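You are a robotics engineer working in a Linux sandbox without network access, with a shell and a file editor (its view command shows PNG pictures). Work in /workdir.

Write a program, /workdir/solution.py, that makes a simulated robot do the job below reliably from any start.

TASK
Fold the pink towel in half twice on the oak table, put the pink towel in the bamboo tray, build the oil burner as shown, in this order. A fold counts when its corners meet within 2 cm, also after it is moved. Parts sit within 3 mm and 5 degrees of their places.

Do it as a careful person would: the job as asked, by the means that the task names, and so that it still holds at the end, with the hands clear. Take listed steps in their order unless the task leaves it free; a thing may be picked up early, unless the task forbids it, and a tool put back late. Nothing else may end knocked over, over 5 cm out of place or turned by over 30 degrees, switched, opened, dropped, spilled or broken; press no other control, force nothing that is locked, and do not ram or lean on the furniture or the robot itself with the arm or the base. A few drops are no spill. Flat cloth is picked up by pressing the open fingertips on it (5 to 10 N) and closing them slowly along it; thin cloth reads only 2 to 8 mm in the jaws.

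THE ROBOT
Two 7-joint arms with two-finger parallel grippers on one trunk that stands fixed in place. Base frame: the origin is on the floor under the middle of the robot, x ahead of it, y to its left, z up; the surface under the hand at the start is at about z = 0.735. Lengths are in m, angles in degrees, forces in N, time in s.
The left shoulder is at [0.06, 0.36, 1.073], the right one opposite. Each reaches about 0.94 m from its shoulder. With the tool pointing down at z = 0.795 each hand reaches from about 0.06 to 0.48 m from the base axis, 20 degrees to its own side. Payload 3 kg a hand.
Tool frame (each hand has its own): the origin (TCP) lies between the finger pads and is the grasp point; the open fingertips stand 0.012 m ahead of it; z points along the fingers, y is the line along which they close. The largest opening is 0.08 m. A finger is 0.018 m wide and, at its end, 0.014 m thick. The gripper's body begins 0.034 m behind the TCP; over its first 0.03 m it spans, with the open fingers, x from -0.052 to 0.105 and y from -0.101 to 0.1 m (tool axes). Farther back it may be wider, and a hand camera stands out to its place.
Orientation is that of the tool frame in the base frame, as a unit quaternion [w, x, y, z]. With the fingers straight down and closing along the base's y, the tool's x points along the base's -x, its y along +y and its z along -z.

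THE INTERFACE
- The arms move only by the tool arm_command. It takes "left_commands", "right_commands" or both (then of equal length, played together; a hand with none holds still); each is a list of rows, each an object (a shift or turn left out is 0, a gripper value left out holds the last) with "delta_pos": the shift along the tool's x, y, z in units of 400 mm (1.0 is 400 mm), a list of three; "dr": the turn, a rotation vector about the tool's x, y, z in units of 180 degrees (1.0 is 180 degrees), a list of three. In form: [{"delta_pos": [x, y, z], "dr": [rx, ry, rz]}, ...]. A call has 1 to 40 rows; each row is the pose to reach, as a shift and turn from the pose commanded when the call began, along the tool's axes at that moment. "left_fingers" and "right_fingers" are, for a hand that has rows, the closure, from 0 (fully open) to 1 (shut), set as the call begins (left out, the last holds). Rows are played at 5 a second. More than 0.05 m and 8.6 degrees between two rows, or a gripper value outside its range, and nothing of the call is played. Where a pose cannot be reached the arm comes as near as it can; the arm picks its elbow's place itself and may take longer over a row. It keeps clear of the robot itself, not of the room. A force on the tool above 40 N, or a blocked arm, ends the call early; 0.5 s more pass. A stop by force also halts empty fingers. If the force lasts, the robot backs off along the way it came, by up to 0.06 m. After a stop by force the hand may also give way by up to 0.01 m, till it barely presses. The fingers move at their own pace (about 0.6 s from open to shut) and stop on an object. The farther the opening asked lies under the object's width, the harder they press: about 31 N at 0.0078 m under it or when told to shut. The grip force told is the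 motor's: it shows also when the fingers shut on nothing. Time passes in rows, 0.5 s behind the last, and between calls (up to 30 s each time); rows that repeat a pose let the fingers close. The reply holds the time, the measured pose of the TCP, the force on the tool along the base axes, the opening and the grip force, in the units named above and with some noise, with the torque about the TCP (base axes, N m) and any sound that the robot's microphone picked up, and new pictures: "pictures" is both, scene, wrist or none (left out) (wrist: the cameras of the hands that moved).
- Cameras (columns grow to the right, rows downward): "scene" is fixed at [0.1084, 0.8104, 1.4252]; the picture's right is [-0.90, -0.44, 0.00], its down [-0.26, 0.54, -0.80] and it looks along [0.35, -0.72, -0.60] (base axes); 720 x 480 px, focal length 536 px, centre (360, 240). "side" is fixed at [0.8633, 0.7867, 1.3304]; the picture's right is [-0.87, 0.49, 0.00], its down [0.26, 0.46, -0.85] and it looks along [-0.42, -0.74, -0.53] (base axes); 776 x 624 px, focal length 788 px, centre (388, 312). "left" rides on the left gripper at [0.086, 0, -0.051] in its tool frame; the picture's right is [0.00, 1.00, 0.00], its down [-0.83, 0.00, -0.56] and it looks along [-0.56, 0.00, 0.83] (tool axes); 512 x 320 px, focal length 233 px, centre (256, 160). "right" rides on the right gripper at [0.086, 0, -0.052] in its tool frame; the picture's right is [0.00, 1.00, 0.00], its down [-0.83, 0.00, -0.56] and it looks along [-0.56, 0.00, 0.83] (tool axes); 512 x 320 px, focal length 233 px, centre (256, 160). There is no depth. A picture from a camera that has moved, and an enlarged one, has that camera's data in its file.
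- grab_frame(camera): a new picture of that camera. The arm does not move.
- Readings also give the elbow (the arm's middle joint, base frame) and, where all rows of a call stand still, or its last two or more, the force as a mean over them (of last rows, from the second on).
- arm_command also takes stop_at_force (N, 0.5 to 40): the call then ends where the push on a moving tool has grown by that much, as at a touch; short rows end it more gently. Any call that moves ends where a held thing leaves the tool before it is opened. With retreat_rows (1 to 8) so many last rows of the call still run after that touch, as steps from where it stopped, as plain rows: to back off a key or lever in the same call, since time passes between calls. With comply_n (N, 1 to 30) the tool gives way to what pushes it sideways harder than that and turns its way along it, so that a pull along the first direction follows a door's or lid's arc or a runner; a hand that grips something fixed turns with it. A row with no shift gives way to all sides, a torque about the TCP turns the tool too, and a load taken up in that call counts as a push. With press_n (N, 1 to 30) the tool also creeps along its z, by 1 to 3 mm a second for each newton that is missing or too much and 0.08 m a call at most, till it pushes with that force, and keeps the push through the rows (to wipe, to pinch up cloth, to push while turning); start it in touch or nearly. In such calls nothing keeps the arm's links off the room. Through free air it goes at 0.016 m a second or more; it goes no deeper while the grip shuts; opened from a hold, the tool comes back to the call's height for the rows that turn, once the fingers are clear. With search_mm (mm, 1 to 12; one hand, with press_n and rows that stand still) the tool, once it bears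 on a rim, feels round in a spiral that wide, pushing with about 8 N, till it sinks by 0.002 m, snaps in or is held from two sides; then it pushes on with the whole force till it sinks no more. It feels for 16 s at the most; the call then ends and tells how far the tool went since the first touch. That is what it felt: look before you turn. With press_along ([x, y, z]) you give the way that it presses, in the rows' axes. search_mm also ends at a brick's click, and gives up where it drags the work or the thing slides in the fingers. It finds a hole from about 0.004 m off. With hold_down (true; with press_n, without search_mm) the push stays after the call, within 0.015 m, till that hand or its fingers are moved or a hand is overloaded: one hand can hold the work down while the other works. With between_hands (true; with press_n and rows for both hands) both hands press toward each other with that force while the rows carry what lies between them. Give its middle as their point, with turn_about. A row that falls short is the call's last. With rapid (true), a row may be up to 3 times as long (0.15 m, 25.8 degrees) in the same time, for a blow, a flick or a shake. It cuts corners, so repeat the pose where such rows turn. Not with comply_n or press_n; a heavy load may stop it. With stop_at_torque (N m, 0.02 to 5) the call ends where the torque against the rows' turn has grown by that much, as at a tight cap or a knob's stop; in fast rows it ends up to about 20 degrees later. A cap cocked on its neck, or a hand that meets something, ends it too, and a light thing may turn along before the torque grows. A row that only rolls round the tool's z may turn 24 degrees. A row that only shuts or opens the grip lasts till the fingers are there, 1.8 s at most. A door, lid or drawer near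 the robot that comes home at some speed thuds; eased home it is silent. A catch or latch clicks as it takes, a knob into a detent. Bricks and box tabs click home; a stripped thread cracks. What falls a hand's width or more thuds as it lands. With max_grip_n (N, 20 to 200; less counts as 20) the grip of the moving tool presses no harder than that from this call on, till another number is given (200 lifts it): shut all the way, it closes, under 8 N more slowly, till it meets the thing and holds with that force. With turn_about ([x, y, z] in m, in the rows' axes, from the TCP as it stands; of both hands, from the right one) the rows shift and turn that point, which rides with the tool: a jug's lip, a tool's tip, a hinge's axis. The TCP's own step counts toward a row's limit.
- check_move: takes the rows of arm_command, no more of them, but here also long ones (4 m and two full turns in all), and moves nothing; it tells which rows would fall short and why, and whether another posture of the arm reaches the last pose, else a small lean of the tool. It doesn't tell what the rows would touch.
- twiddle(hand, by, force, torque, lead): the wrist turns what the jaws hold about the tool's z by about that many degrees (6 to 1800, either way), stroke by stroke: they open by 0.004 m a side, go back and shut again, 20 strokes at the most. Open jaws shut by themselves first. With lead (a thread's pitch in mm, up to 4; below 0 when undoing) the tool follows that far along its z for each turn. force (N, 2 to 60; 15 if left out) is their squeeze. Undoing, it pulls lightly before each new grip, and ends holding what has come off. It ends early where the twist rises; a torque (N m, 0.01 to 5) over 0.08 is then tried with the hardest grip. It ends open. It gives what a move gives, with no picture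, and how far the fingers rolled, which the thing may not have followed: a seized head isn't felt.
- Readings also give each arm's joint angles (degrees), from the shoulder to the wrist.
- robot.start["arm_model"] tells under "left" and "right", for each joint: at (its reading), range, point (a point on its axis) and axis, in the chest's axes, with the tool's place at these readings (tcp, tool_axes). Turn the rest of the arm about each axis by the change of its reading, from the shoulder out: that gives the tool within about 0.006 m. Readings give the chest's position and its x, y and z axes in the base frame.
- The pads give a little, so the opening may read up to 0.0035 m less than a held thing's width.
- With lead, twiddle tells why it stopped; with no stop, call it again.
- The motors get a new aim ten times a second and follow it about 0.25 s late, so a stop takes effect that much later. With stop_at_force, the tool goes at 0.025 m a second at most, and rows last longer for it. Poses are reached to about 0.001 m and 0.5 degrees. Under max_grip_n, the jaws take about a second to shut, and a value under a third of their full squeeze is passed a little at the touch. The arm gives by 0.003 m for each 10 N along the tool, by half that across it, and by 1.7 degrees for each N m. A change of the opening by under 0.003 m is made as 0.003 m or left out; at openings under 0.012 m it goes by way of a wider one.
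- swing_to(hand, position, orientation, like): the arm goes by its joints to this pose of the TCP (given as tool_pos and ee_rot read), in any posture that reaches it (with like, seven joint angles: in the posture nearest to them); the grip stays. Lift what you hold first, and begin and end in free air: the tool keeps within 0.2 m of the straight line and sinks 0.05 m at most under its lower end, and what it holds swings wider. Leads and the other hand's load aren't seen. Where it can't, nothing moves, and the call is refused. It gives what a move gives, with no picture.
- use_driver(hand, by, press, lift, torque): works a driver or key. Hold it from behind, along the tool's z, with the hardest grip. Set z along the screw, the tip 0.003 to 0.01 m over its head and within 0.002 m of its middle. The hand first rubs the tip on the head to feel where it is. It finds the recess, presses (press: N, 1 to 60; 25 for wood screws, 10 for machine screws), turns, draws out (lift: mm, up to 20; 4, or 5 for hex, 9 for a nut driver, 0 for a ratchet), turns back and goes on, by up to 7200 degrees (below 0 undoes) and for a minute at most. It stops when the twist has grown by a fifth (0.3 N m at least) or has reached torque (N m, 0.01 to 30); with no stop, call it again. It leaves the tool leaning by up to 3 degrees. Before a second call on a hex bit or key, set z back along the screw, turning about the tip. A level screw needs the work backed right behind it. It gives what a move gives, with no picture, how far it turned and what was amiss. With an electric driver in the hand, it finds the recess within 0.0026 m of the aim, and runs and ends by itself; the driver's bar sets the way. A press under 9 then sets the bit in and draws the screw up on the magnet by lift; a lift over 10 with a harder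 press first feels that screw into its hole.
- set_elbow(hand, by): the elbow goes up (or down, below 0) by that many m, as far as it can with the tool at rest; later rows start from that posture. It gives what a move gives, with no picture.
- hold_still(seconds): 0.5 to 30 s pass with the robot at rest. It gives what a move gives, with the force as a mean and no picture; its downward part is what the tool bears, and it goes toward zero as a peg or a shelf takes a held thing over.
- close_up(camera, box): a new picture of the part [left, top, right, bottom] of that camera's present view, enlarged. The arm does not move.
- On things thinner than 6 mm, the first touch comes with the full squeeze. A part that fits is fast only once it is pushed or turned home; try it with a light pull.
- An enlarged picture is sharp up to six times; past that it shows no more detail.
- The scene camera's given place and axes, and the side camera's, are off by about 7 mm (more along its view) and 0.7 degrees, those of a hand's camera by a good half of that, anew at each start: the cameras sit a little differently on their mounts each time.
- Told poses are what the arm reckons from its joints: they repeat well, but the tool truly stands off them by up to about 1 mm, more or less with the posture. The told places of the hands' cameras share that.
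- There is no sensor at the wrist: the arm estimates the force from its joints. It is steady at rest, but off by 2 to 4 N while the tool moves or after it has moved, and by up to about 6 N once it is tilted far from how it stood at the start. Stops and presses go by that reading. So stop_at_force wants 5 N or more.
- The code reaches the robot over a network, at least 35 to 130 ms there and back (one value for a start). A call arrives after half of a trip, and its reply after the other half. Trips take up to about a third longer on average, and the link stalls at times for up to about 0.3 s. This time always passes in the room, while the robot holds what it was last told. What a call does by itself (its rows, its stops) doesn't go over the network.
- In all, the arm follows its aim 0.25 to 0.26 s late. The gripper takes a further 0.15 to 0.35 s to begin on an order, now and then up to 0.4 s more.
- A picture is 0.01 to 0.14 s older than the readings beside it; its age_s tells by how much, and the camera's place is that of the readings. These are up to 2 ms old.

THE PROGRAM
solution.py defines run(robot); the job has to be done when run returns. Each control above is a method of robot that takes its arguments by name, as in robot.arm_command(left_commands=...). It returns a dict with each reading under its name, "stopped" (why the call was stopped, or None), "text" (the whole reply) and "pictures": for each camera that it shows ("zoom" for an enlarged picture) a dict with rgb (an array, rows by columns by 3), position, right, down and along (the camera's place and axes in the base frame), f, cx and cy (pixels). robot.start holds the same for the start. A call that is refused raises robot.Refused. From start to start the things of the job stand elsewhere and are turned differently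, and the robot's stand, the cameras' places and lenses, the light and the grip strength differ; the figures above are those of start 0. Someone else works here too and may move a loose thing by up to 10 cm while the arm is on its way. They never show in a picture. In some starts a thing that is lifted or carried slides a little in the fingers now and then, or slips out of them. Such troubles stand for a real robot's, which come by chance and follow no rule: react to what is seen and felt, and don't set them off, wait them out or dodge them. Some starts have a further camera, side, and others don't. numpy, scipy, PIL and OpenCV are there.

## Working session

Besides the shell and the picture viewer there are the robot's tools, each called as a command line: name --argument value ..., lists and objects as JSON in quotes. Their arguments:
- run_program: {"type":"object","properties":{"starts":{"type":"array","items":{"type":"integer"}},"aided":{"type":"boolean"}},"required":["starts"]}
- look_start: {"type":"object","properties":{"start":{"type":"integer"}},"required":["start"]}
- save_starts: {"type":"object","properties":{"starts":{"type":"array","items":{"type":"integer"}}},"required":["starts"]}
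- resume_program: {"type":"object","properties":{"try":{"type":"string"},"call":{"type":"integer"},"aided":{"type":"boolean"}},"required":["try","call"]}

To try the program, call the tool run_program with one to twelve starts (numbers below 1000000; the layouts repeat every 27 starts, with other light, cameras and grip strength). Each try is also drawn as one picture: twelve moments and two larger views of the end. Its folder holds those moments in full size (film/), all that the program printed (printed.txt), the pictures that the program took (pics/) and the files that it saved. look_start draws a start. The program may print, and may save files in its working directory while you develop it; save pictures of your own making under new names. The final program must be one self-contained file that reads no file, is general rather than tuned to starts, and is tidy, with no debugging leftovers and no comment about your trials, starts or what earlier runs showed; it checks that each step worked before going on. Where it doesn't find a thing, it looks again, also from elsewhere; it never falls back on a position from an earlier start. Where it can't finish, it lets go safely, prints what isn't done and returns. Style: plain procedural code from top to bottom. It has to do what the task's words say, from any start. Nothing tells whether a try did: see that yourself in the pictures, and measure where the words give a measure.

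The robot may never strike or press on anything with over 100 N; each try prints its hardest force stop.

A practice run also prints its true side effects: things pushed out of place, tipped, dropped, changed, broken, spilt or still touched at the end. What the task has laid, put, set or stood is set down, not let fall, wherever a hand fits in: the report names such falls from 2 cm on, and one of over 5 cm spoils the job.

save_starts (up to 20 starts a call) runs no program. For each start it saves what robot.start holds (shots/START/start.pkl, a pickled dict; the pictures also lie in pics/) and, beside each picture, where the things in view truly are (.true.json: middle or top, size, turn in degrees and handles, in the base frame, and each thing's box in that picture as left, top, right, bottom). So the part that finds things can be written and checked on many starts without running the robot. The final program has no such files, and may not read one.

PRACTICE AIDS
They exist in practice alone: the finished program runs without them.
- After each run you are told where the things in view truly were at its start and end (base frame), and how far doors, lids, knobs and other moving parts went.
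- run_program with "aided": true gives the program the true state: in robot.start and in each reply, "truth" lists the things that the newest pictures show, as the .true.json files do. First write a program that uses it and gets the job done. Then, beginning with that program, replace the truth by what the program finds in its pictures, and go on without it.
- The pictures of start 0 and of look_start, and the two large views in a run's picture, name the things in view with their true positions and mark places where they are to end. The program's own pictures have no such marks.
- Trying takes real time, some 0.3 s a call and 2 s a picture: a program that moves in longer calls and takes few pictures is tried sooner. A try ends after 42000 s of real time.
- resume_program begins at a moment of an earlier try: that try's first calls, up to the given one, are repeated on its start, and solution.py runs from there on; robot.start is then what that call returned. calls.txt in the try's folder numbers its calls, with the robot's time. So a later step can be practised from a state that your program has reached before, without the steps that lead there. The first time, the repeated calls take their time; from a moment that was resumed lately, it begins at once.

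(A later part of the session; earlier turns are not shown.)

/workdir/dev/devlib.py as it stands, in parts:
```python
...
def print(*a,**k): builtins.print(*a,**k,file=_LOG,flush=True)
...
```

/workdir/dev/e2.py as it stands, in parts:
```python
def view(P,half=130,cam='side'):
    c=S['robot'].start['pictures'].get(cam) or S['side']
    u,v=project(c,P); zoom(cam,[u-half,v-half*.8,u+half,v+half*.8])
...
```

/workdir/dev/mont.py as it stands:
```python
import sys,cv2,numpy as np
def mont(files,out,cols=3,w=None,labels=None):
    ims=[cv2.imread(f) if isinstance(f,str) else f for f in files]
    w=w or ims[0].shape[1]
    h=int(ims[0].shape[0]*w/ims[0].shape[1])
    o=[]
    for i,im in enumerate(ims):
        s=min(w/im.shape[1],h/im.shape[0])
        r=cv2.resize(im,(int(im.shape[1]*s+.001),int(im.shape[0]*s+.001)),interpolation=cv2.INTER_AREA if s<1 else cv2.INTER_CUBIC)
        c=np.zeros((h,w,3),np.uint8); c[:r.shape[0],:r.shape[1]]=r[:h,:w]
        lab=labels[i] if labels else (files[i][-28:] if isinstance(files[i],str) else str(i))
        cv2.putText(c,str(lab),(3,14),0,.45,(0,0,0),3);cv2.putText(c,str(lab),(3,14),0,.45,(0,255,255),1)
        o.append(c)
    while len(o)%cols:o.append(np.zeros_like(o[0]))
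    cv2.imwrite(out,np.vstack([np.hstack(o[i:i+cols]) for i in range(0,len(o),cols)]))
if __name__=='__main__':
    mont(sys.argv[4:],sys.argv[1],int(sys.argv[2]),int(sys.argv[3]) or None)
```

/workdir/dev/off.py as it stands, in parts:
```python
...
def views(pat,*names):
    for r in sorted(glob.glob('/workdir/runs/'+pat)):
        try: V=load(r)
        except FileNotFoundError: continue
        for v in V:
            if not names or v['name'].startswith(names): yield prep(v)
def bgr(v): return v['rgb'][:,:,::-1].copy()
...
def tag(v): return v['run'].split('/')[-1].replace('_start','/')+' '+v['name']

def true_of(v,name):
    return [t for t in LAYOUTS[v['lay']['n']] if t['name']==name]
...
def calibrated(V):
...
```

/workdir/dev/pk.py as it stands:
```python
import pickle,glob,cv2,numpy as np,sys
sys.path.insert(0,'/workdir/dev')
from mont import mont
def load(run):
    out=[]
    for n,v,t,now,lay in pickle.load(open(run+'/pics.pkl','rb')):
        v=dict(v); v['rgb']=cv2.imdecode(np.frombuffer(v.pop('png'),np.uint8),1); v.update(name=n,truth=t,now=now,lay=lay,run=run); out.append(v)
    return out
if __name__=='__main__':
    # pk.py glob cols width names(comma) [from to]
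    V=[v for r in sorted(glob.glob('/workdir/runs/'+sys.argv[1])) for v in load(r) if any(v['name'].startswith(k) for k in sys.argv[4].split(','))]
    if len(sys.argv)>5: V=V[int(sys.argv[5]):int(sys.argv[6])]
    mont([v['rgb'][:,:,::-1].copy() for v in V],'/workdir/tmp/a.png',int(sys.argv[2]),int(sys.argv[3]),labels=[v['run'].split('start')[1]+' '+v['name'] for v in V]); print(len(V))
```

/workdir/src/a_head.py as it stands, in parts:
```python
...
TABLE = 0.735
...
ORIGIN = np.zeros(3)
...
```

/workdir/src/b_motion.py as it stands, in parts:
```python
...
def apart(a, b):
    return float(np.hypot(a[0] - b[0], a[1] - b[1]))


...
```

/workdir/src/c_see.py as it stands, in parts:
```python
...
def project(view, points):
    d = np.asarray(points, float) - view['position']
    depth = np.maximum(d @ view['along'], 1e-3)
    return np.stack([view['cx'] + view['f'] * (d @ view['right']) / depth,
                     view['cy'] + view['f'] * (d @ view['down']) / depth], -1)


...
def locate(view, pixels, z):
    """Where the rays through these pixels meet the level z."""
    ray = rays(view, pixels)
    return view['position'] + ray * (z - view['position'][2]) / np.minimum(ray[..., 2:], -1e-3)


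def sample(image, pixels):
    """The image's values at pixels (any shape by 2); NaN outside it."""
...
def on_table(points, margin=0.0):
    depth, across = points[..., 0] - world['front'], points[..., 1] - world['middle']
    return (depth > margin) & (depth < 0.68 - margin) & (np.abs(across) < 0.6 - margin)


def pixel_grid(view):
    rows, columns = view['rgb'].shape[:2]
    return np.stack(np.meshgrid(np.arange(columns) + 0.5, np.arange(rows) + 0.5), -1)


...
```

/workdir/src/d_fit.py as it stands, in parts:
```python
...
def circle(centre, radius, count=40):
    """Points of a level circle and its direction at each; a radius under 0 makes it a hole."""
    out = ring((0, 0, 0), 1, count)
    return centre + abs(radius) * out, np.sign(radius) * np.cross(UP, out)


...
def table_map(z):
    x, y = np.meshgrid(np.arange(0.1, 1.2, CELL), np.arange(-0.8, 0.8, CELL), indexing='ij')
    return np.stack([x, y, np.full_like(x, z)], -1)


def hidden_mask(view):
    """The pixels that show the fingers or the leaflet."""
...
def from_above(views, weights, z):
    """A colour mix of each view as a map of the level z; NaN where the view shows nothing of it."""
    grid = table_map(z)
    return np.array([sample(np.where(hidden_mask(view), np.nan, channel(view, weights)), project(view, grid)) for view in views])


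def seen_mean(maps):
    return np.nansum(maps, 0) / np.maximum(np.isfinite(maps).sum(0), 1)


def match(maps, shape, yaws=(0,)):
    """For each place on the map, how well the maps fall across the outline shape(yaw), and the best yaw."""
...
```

View /workdir/tmp/a.png

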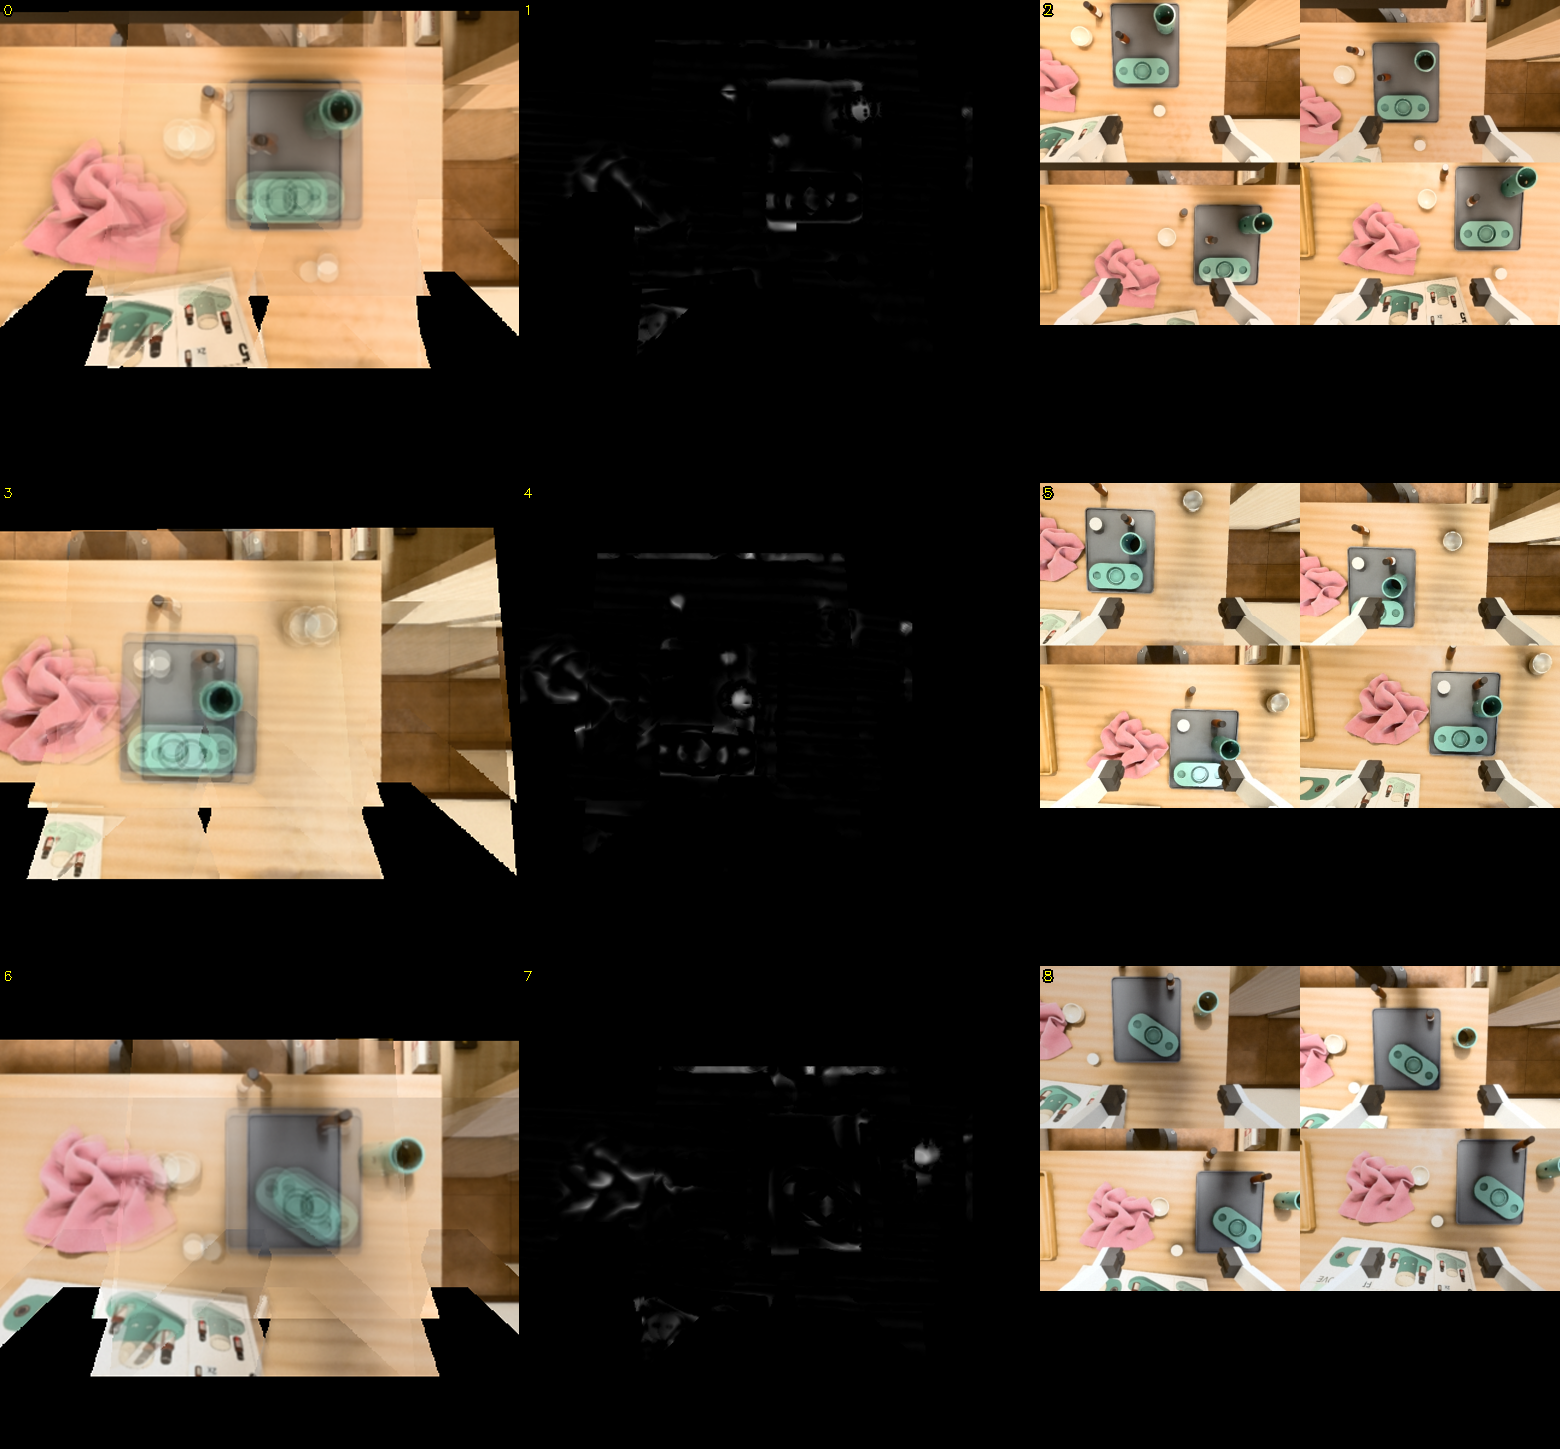

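```bash
cd /workdir; cat > dev/t6.py <<'E'
import sys,pickle,time,warnings; sys.path.insert(0,'/workdir/dev'); warnings.simplefilter('ignore')
from off import *
def amber(view):
    r,g,b=cv2.split(cv2.GaussianBlur(view['rgb'].astype(np.float32),(0,0),.6))
    return np.clip(np.minimum((r-1.45*g)/(r+20)*6,(g-1.1*b)/(r+20)*12),0,1)*on_table(locate(view,pixel_grid(view),TABLE),-.008)
ims=[]
for s in range(12):
    V=calibrated(list(views(f'017_start{s}','parts'))); G=table_map(0)
    A=[np.where(hidden_mask(v),np.nan,amber(v)) for v in V]
    lv=np.array([seen_mean(np.array([ndimage.maximum_filter(ndimage.gaussian_filter(sample(a,project(v,table_map(z))),1.5,truncate=2),5) for a,v in zip(A,V)])) for z in(.745,.758,.772)]).mean(0)
    cap=match(from_above(V,(-1,0,0),.798),lambda y:circle(ORIGIN,.01))[0]
    TT=true_of(V[0],'geranium oil bottle'); o=f'{s}'
    for sc in (lv.copy(),np.sqrt(lv)*np.maximum(cap,0)):
        sc[~on_table(G)]=-1; o+=' | '
        for k in range(4):
            i=np.unravel_index(np.argmax(sc),sc.shape); o+=f' {sc[i]:.2f}({min(apart(G[i],t["centre"][:2]) for t in TT)*1000:.0f})'; sc[np.linalg.norm(G-G[i],axis=2)<.035]=-1
    print(o)
    if s in(1,3,9,10): ims+=[bgr(V[0]),cv2.cvtColor((amber(V[0])*255).astype(np.uint8),cv2.COLOR_GRAY2BGR),cv2.cvtColor((amber(V[3])*255).astype(np.uint8),cv2.COLOR_GRAY2BGR)]
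mont(ims,'tmp/a.png',3,400)
E
python3 dev/t6.py
```

```text
0 |  0.88(4) 0.83(9) 0.30(368) 0.30(318) |  0.79(4) 0.38(3) 0.26(367) 0.24(385)
1 |  0.86(3) 0.66(2) 0.63(394) 0.60(314) |  0.65(2) 0.63(314) 0.61(385) 0.52(2)
2 |  0.96(12) 0.58(8) 0.46(192) 0.45(24) |  0.79(4) 0.55(0) 0.47(344) 0.32(236)
3 |  0.60(3) 0.57(2) 0.20(429) 0.10(504) |  0.66(3) 0.53(6) 0.13(541) 0.07(240)
4 |  0.99(13) 0.91(12) 0.39(24) 0.20(25) |  0.80(4) 0.71(9) 0.23(30) 0.21(230)
5 |  0.79(4) 0.78(7) 0.57(129) 0.53(262) |  0.72(6) 0.50(294) 0.46(4) 0.43(138)
6 |  0.94(9) 0.64(5) 0.42(349) 0.24(133) |  0.74(6) 0.51(1) 0.43(354) 0.24(363)
7 |  0.85(6) 0.76(5) 0.61(525) 0.46(470) |  0.70(2) 0.70(6) 0.62(520) 0.53(525)
8 |  0.97(7) 0.80(2) 0.52(317) 0.49(327) |  0.74(6) 0.62(3) 0.41(310) 0.35(200)
9 |  0.99(302) 0.89(4) 0.75(4) 0.38(280) |  0.66(3) 0.62(295) 0.60(2) 0.37(322)
10 |  0.80(4) 0.78(4) 0.36(262) 0.29(438) |  0.50(4) 0.39(431) 0.39(487) 0.32(13)
11 |  0.74(8) 0.51(4) 0.23(299) 0.21(128) |  0.51(4) 0.41(5) 0.39(391) 0.26(293)
```

View /workdir/tmp/a.png

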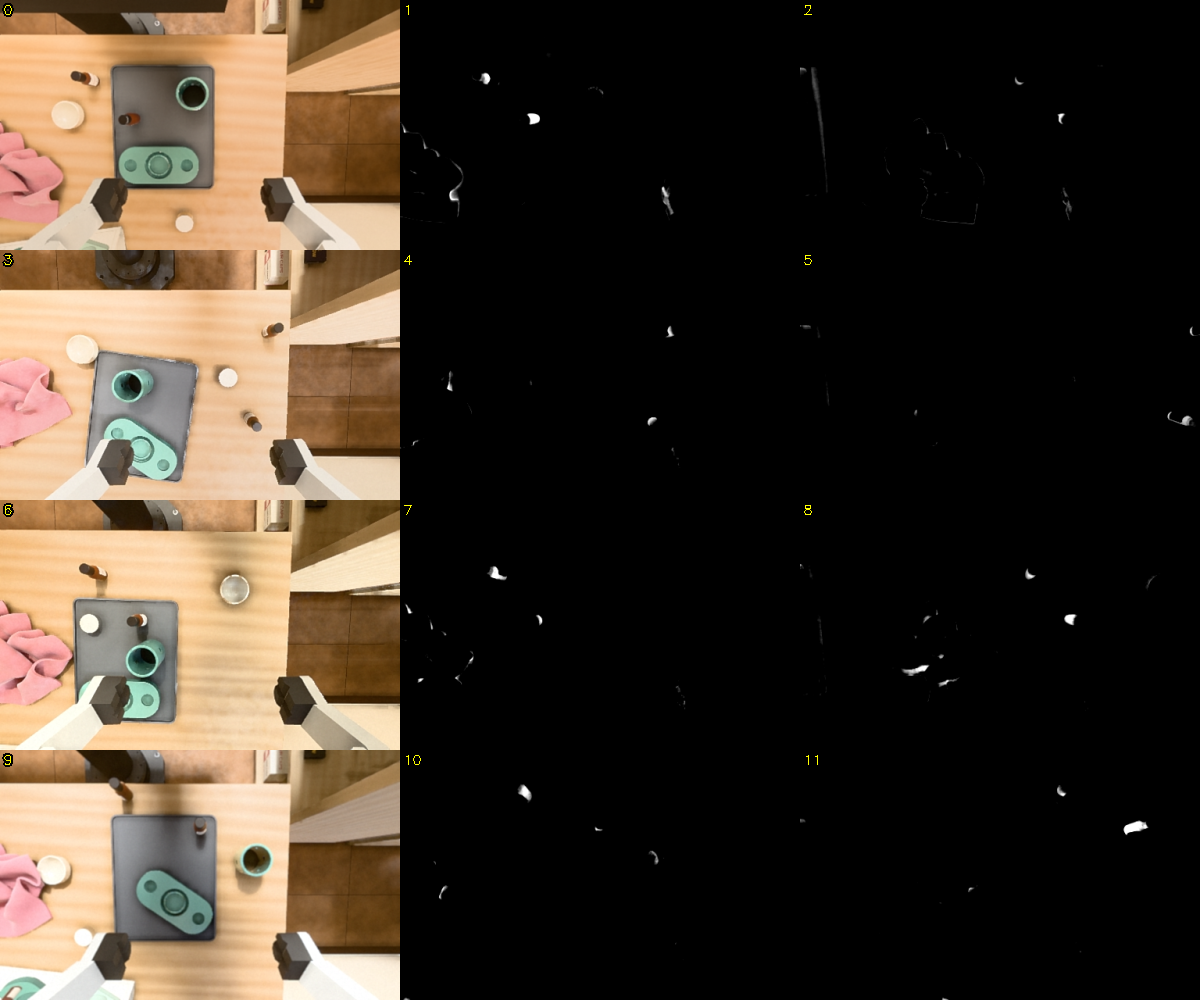

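```bash
cd /workdir; python3 - <<'E' 2>&1 | grep -v Warn
import sys,pickle,time,warnings; sys.path.insert(0,'/workdir/dev'); warnings.simplefilter('ignore')
from off import *
ims=[];L=[]
for k in('tealight','chimney','dish','bottle'):
    for n,s in(('pre',2),('held',2),('over',2),('over',7)):
        v=list(views(f'017_start{s}',f'{n} {k}'))[0]; ims.append(bgr(v)); L.append(tag(v))
mont(ims,'tmp/a.png',4,400,labels=L)
E
grep -h "over\|held" runs/017_start{4,6,9}/log.txt | cut -c1-200 | head -30
```

```text
  over: rel 0,0,-9 0 gap 36.7
  over: rel -0,-0,-24 0 gap 58.0
  over: rel -0,2,-9 2 gap 55.9
  over: rel -1,0,-28 0 gap 18.2
  over: rel -0,-0,-28 0 gap 18.2
  over: rel 0,0,-10 0 gap 36.4
  [61.5] stopped in row 1 (left hand): the held thing left the tool
  over: rel -0,0,-10 2 gap 55.6
  over: rel -0,0,-27 0 gap 18.2
  over: rel -0,-1,-27 2 gap 18.2
  over: rel 1,1,-10 0 gap 36.7
  over: rel 1,0,-24 0 gap 58.0
  over: rel -1,1,-9 0 gap 57.1
  over: rel 0,-0,-27 1 gap 18.3
  over: rel -1,-0,-27 0 gap 18.3
```

View /workdir/tmp/a.png

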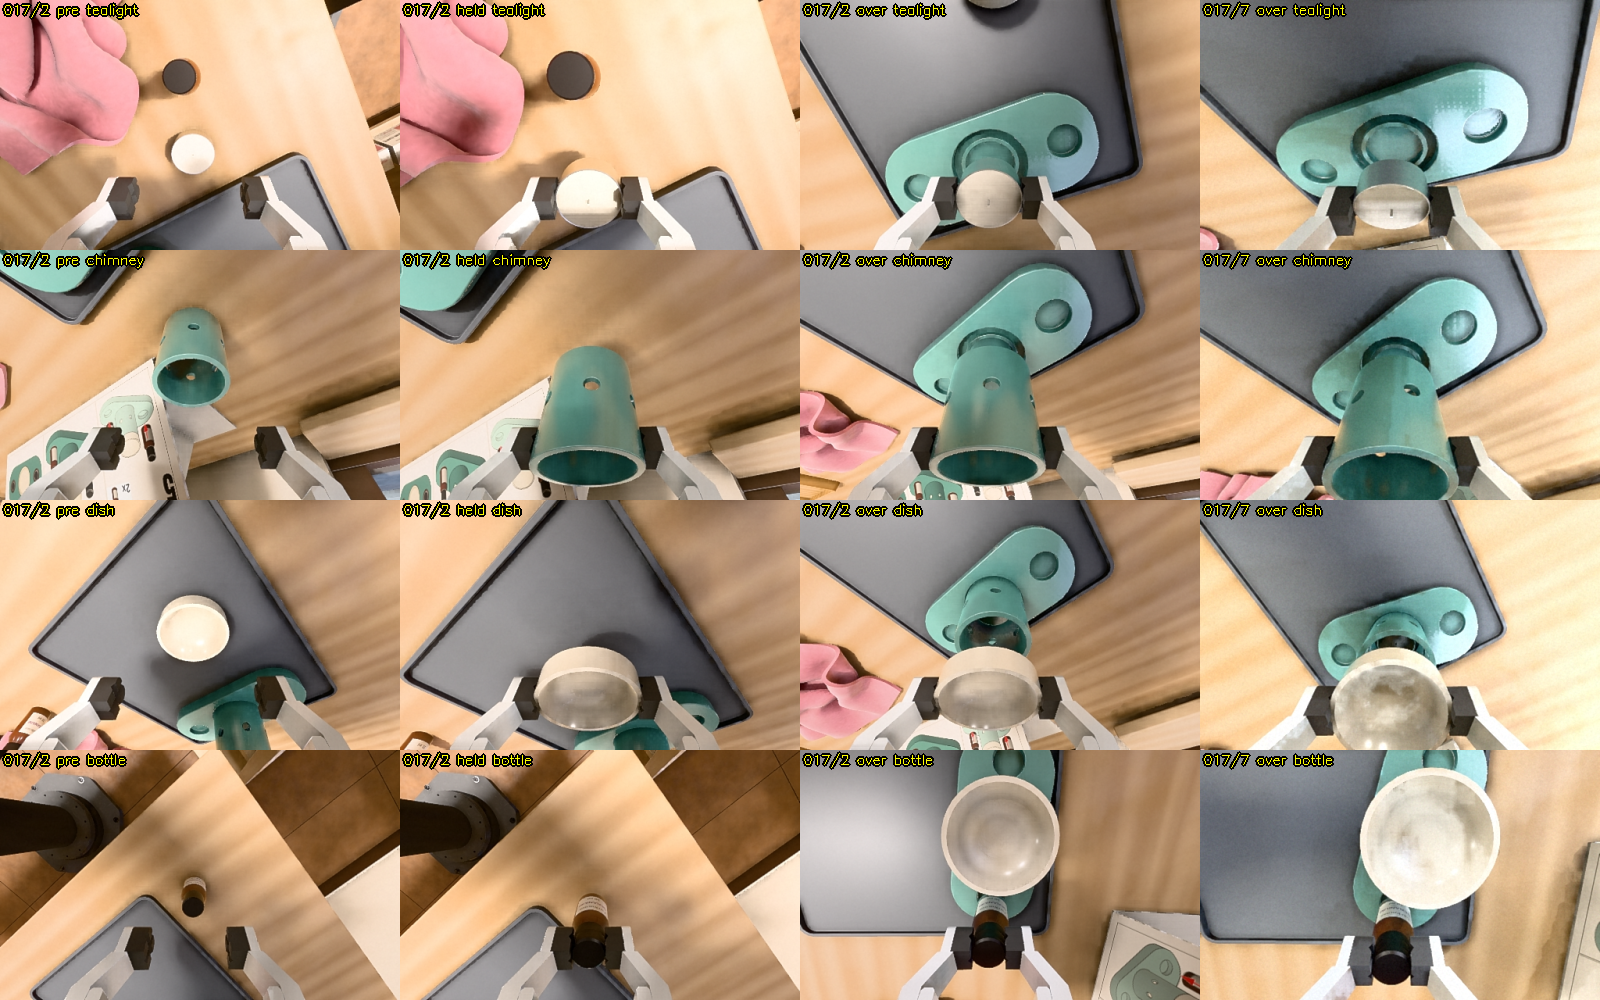

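```bash
cd /workdir && ls -la . src dev runs | head -120 && cat src/a_head.py && cat src/b_motion.py
```

```text
.:
total 88
drwxr-xr-x  9 agent agent  4096 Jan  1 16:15 .
drwxr-xr-x 22 root  root   4096 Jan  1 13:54 ..
drwxr-xr-x  2 agent agent  4096 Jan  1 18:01 dev
drwxr-xr-x  2 agent agent  4096 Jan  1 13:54 pics
drwxr-xr-x 51 agent agent  4096 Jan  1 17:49 runs
drwxr-xr-x 42 agent agent  4096 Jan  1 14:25 shots
-rw-r--r--  1 agent agent 50251 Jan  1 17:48 solution.py
drwxr-xr-x  2 agent agent  4096 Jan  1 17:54 src
drwxr-xr-x  3 agent agent  4096 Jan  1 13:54 start0
drwxr-xr-x  2 agent agent  4096 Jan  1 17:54 tmp

dev:
total 240
drwxr-xr-x 2 agent agent  4096 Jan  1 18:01 .
drwxr-xr-x 9 agent agent  4096 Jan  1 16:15 ..
-rw-r--r-- 1 agent agent  2418 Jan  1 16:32 aid.py
-rw-r--r-- 1 agent agent  4198 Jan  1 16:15 b1.py
-rw-r--r-- 1 agent agent  4401 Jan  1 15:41 c0.py
-rw-r--r-- 1 agent agent   817 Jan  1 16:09 c1.py
-rw-r--r-- 1 agent agent   265 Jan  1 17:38 calls.py
-rw-r--r-- 1 agent agent  1358 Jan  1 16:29 col.py
-rw-r--r-- 1 agent agent   908 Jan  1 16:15 devlib.py
-rw-r--r-- 1 agent agent   898 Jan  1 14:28 e1.py
-rw-r--r-- 1 agent agent  2396 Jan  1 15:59 e10.py
-rw-r--r-- 1 agent agent  1024 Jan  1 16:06 e11.py
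-rw-r--r-- 1 agent agent   918 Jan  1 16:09 e12.py
-rw-r--r-- 1 agent agent   520 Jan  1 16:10 e13.py
-rw-r--r-- 1 agent agent   967 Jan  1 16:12 e14.py
-rw-r--r-- 1 agent agent  1356 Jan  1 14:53 e2.py
-rw-r--r-- 1 agent agent  1014 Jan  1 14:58 e3.py
-rw-r--r-- 1 agent agent  1341 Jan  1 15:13 e4.py
-rw-r--r-- 1 agent agent   910 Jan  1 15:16 e5.py
-rw-r--r-- 1 agent agent  1242 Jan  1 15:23 e6.py
-rw-r--r-- 1 agent agent  1632 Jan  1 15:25 e7.py
-rw-r--r-- 1 agent agent  3077 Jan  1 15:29 e8.py
-rw-r--r-- 1 agent agent  1374 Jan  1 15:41 e9.py
-rw-r--r-- 1 agent agent  1745 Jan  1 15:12 free.py
-rw-r--r-- 1 agent agent  9969 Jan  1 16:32 k1.py
-rw-r--r-- 1 agent agent  2477 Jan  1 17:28 kit.py
-rw-r--r-- 1 agent agent  1862 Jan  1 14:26 lay.py
-rw-r--r-- 1 agent agent 29034 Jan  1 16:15 layouts.py
-rwxr-xr-x 1 agent agent   189 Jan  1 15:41 lg.sh
-rw-r--r-- 1 agent agent  2764 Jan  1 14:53 lib0.py
-rwxr-xr-x 1 agent agent   148 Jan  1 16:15 mk.sh
-rw-r--r-- 1 agent agent   964 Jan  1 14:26 mont.py
-rw-r--r-- 1 agent agent  1843 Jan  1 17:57 off.py
-rw-r--r-- 1 agent agent   815 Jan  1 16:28 pk.py
-rw-r--r-- 1 agent agent  2269 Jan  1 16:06 room.py
-rw-r--r-- 1 agent agent   769 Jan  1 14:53 show.py
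-rw-r--r-- 1 agent agent   606 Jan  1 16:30 t1.py
-rw-r--r-- 1 agent agent  2136 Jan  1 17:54 t2.py
-rw-r--r-- 1 agent agent  1151 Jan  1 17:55 t3.py
-rw-r--r-- 1 agent agent  1251 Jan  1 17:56 t4.py
-rw-r--r-- 1 agent agent  2639 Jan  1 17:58 t5.py
-rw-r--r-- 1 agent agent  1336 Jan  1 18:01 t6.py
-rw-r--r-- 1 agent agent   884 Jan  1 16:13 tl.py
-rwxr-xr-x 1 agent agent   106 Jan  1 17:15 x.sh
-rw-r--r-- 1 agent agent  1023 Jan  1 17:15 x1.py
-rw-r--r-- 1 agent agent  2850 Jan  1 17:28 x2.py
-rw-r--r-- 1 agent agent  1134 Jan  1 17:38 x3.py
-rw-r--r-- 1 agent agent  1067 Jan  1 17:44 x4.py
-rw-r--r-- 1 agent agent   663 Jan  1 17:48 x5.py

runs:
total 204
drwxr-xr-x 51 agent agent 4096 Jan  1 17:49 .
drwxr-xr-x  9 agent agent 4096 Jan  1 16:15 ..
drwxr-xr-x  4 agent agent 4096 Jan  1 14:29 003_start0
drwxr-xr-x  4 agent agent 4096 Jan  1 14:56 004_start0
drwxr-xr-x  4 agent agent 4096 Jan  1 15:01 005_start0
drwxr-xr-x  4 agent agent 4096 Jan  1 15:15 006_start19
drwxr-xr-x  4 agent agent 4096 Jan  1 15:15 006_start21
drwxr-xr-x  4 agent agent 4096 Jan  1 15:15 006_start22
drwxr-xr-x  4 agent agent 4096 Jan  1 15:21 007_start19
drwxr-xr-x  4 agent agent 4096 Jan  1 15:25 008_start19
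drwxr-xr-x  4 agent agent 4096 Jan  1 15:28 009_start19
drwxr-xr-x  4 agent agent 4096 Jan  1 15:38 010_start11
drwxr-xr-x  4 agent agent 4096 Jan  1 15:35 010_start19
drwxr-xr-x  4 agent agent 4096 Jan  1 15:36 010_start21
drwxr-xr-x  4 agent agent 4096 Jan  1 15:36 010_start46
drwxr-xr-x  4 agent agent 4096 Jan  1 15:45 011_start21
drwxr-xr-x  4 agent agent 4096 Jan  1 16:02 012_start21
drwxr-xr-x  4 agent agent 4096 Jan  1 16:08 013_start21
drwxr-xr-x  4 agent agent 4096 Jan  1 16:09 014_start21
drwxr-xr-x  4 agent agent 4096 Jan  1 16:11 015_start0
drwxr-xr-x  4 agent agent 4096 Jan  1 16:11 015_start11
drwxr-xr-x  4 agent agent 4096 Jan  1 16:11 015_start17
drwxr-xr-x  4 agent agent 4096 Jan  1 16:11 015_start2
drwxr-xr-x  4 agent agent 4096 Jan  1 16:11 015_start5
drwxr-xr-x  4 agent agent 4096 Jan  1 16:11 015_start8
drwxr-xr-x  4 agent agent 4096 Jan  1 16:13 016_start21
drwxr-xr-x  4 agent agent 4096 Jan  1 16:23 017_start0
drwxr-xr-x  4 agent agent 4096 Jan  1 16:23 017_start1
drwxr-xr-x  4 agent agent 4096 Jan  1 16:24 017_start10
drwxr-xr-x  4 agent agent 4096 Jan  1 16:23 017_start11
drwxr-xr-x  4 agent agent 4096 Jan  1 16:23 017_start2
drwxr-xr-x  4 agent agent 4096 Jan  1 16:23 017_start3
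drwxr-xr-x  4 agent agent 4096 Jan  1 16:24 017_start4
drwxr-xr-x  4 agent agent 4096 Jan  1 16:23 017_start5
drwxr-xr-x  4 agent agent 4096 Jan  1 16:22 017_start6
drwxr-xr-x  4 agent agent 4096 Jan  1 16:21 017_start7
drwxr-xr-x  4 agent agent 4096 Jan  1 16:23 017_start8
drwxr-xr-x  4 agent agent 4096 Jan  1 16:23 017_start9
drwxr-xr-x  4 agent agent 4096 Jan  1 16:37 018_start1
drwxr-xr-x  4 agent agent 4096 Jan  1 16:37 018_start11
drwxr-xr-x  4 agent agent 4096 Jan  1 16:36 018_start15
drwxr-xr-x  4 agent agent 4096 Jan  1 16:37 018_start16
drwxr-xr-x  4 agent agent 4096 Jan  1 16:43 018_start18
drwxr-xr-x  4 agent agent 4096 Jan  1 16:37 018_start19
drwxr-xr-x  4 agent agent 4096 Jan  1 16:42 018_start2
drwxr-xr-x  4 agent agent 4096 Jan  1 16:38 018_start8
drwxr-xr-x  4 agent agent 4096 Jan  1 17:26 019_start2
drwxr-xr-x  4 agent agent 4096 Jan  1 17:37 020_start2
drwxr-xr-x  4 agent agent 4096 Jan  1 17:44 021_start2
drwxr-xr-x  4 agent agent 4096 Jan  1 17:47 022_start2
drwxr-xr-x  4 agent agent 4096 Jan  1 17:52 023_start2

src:
"""Fold a towel twice, lay it in the bamboo tray, then build the oil burner."""
import cv2
import numpy as np
from scipy import ndimage, optimize
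from scipy.spatial.transform import Rotation

HANDS = ('left', 'right')
SIDE = {'left': 1, 'right': -1}
OTHER = {'left': 'right', 'right': 'left'}
TABLE = 0.735
UP = np.array([0.0, 0.0, 1.0])
ORIGIN = np.zeros(3)
CAMERA = np.array([0.086, 0.0, -0.0515])
CELL = 0.002

# Radius and height of each part, the radius where it is gripped, and how far under its top the grasp point lies.
PARTS = {
    'tealight': dict(radius=0.019, height=0.016, held=0.019, depth=-0.002),
    'chimney': dict(radius=0.029, height=0.068, held=0.029, depth=0.010),
    'dish': dict(radius=0.029, height=0.021, held=0.029, depth=0.002),
    'bottle': dict(radius=0.0125, height=0.061, held=0.010, depth=0.004),
}

state = {}
world = {}


class Trouble(Exception):
    """A step that cannot be finished."""


# ---------------------------------------------------------------- geometry

def unit(v):
    v = np.asarray(v, float)
    return v / np.linalg.norm(v)


def at(p, z):
    return np.array([p[0], p[1], z], float)


def heading(degrees):
    return np.array([np.cos(np.radians(degrees)), np.sin(np.radians(degrees)), 0.0])


def bearing(v):
    return np.degrees(np.arctan2(v[1], v[0]))


def apart(a, b):
    return float(np.hypot(a[0] - b[0], a[1] - b[1]))


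def down(yaw=0.0, pitch=0.0):
    """Fingers down. At yaw 0 the camera is on the robot's side; at pitch 34 it looks straight down."""
    return Rotation.from_euler('ZY', [yaw, 180 + pitch], degrees=True).as_matrix()


def leaned(R, toward, degrees):
    """The orientation R with the top of the hand leaned toward a level direction."""
    return Rotation.from_rotvec(np.cross(UP, unit(at(toward, 0))) * np.radians(degrees)).as_matrix() @ R


def yaw_of(hand, R):
    """The hand's yaw, counted within the range of its wrist."""
    middle = -60 * SIDE[hand]
    return middle + (bearing(R[:, 1]) - 90 - middle + 180) % 360 - 180


def ring(centre, radius, count=16):
    angles = np.linspace(0, 2 * np.pi, count, endpoint=False)
    return np.asarray(centre, float) + radius * np.stack([np.cos(angles), np.sin(angles), 0 * angles], 1)


def outline(corners, count=20):
    return np.concatenate([np.linspace(a, b, count, endpoint=False)
                           for a, b in zip(corners, np.roll(corners, -1, 0))])


def rectangle(centre, yaw, length, width):
    u, v = heading(yaw) * length / 2, heading(yaw + 90) * width / 2
    return np.asarray(centre, float) + np.array([u + v, -u + v, -u - v, u - v])


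# ---------------------------------------------------------------- moving

def call(name, **arguments):
    reply = getattr(state['robot'], name)(**arguments)
    if 'left_tool_pos' in reply:
        state['now'] = reply
    return reply


def pose(hand):
    w, x, y, z = state['now'][hand + '_ee_rot']
    return np.array(state['now'][hand + '_tool_pos']), Rotation.from_quat([x, y, z, w]).as_matrix()


def gap(hand):
    return state['now'][hand + '_finger_gap']


def play(paths, openings=None, **options):
    """Play a list of poses for each hand. True if all were played and the last one was reached."""
    count = len(next(iter(paths.values())))
    for first in range(0, count, 40):
        arguments = dict(options)
        for hand, path in paths.items():
            p0, R0 = pose(hand)
            arguments[hand + '_commands'] = [
                {'delta_pos': (R0.T @ (p - p0) / 0.4).tolist(),
                 'dr': (Rotation.from_matrix(R0.T @ R).as_rotvec() / np.pi).tolist()}
                for p, R in path[first:first + 40]]
            if openings and hand in openings:
                arguments[hand + '_fingers'] = float(np.clip(1 - openings[hand] / 0.08, 0, 1))
        reply = call('arm_command', **arguments)
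        log_reply(reply, options)  # DEV
        if reply['stopped'] or 'out of reach' in reply['text']:
            return False
    return True


def between(hand, a, b, share):
    """The pose part way from a to b; the wrist turns the way that its range allows."""
    yaws = [yaw_of(hand, R) for R in (a[1], b[1])]
    tilts = [Rotation.from_matrix(down(yaw).T @ R).as_rotvec() for yaw, R in zip(yaws, (a[1], b[1]))]
    tilt = Rotation.from_rotvec(tilts[0] + (tilts[1] - tilts[0]) * share).as_matrix()
    return a[0] + (b[0] - a[0]) * share, down(yaws[0] + (yaws[1] - yaws[0]) * share) @ tilt


def move(*stops, step=0.045, rest=0, openings=None, **options):
    """Go along straight lines through stops, each a dict of hand: (position, orientation)."""
    last = {hand: pose(hand) for hand in stops[0]}
    paths = {hand: [] for hand in last}
    for stop in stops:
        count = 1
        for hand, (p, R) in stop.items():
            half = between(hand, last[hand], (p, R), 0.5)[1]
            turn = sum(np.degrees(Rotation.from_matrix(half.T @ end).magnitude()) for end in (last[hand][1], R))
            count = max(count, int(np.ceil(max(np.linalg.norm(p - last[hand][0]) / step, turn / 7.8))))
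        for hand in stop:
            paths[hand] += [between(hand, last[hand], stop[hand], (k + 1) / count) for k in range(count)]
        last = stop
    return play({hand: path + path[-1:] * rest for hand, path in paths.items()}, openings, **options)


def stay(hands, rows=1, openings=None, **options):
    return play({hand: [pose(hand)] * rows for hand in hands}, openings, **options)


def strain(hand, p, R):
    """How far a pose lies outside the arm's easy range (m); 0 within it."""
    shoulder = np.array([0.06, 0.36 * SIDE[hand], 1.073])
    flange = p - 0.207 * R[:, 2] - shoulder
    along = flange @ R[:, 2]
    span = np.hypot(along, np.linalg.norm(flange - along * R[:, 2]) - 0.088)
    turn = SIDE[hand] * (yaw_of(hand, R) - bearing(p - shoulder))
    return max(0, 0.245 - span, span - 0.70, (turn - 105) / 1000, (-195 - turn) / 1000)


def parking(hand):
    return np.array([0.52, (0.46 if hand == 'left' else -0.46), 1.1]), down(-60 * SIDE[hand])


def travel(goals, height=0.92, openings=None, rest=0):
    """Rise, cross over and come down to the goals."""
    up, over = {}, {}
    for hand, (p, R) in goals.items():
        p0, R0 = pose(hand)
        up[hand] = at(p0, max(p0[2], height)), R0
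        over[hand] = at(p, max(p[2], height)), R
    stops = [stop for stop, before in ((up, {h: pose(h) for h in goals}), (over, up), (goals, over))
             if stop is over or any(np.linalg.norm(stop[h][0] - before[h][0]) > 0.003 for h in goals)]
    return move(*stops, openings=openings, rest=rest)


def park(*hands):
    away = {hand: parking(hand) for hand in hands if np.linalg.norm(pose(hand)[0] - parking(hand)[0]) > 0.02}
    if away:
        travel(away, 0.95)


# ---------------------------------------------------------------- keeping clear

def leaflet_points(margin=0.0):
    """Points on the face of the leaflet, which leans back from its foot."""
    centre, yaw = world['leaflet']
    foot = centre + np.linspace(-0.21 - margin, 0.21 + margin, 30)[:, None] * heading(yaw + 90)
    return np.concatenate([foot + rise * (UP + 0.45 * heading(yaw)) for rise in np.arange(0, 0.28 + margin, 0.015)])


def obstacles(skip=None):
    """Points on everything that a hand must not touch."""
    front, middle = world['front'], world['middle']
    heights = np.arange(0.75, 1.25, 0.03)
    points = [[(front - 0.01, y, z) for y in middle + np.arange(0.59, 0.85, 0.03) for z in heights],
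              [(x, middle + 0.59, z) for x in front - np.arange(0.01, 0.3, 0.03) for z in heights],
              outline(rectangle(at(world['bamboo'], TABLE + 0.02), 0, 0.28, 0.226), 30)]
    for z in heights[:12]:
        points += [ring((0.06, y, z), 0.09) for y in (0.36, -0.36)]
    if 'leaflet' in world:
        points.append(leaflet_points())
    if 'tray' in world:
        points.append(outline(rectangle(at(world['tray'][0], TABLE + 0.009), world['tray'][1], 0.268, 0.218), 30))
    if 'base' in world:
        points.append(base_outline(*world['base']))
    for part in world.get('parts', []):
        if part is not skip:
            shape = PARTS[part['kind']]
            points += [ring(part['foot'] + UP * shape['height'] * share, shape['radius']) for share in (0.4, 0.7, 1)]
    return np.concatenate(points)


def clearance(p, R, opening, points):
    """The least distance from the hand at this pose to the points and to the table."""
    inner = opening / 2
    boxes = np.array([
        [(-0.009, inner, -0.012), (0.009, inner + 0.014, 0.012)],
        [(-0.011, inner, -0.04), (0.011, inner + 0.026, -0.012)],
        [(-0.052, 0, -0.11), (0.035, 0.101, -0.034)],
        [(0.0, 0, -0.11), (0.11, 0.025, -0.034)],
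        [(-0.08, 0, -0.3), (0.08, 0.08, -0.11)]])
    local = (points - p) @ R
    local = local[np.abs(local).max(1) < 0.33]
    local[:, 1] = np.abs(local[:, 1])
    outside = np.maximum(np.maximum(boxes[:, :1] - local, local - boxes[:, 1:]), 0)
    lowest = min(p[2] + R[2] @ (x, y, -0.034) for x, y in ((-0.052, 0.1), (-0.052, -0.1), (0.11, 0.025), (0.11, -0.025)))
    return min(np.linalg.norm(outside, axis=2).min(initial=1.0), lowest - TABLE)


def base_outline(centre, yaw, count=12):
    """Points round the top edge of the burner's base."""
    u, v = heading(yaw), heading(yaw + 90)
    angles = np.linspace(-np.pi / 2, np.pi / 2, count)[:, None]
    half = np.concatenate([0.045 * u + 0.04 * (np.cos(angles) * u + np.sin(angles) * v),
                           np.linspace(0.04, -0.04, count // 2)[:, None] * u + 0.04 * v])
    return centre + np.concatenate([half, -half])
```

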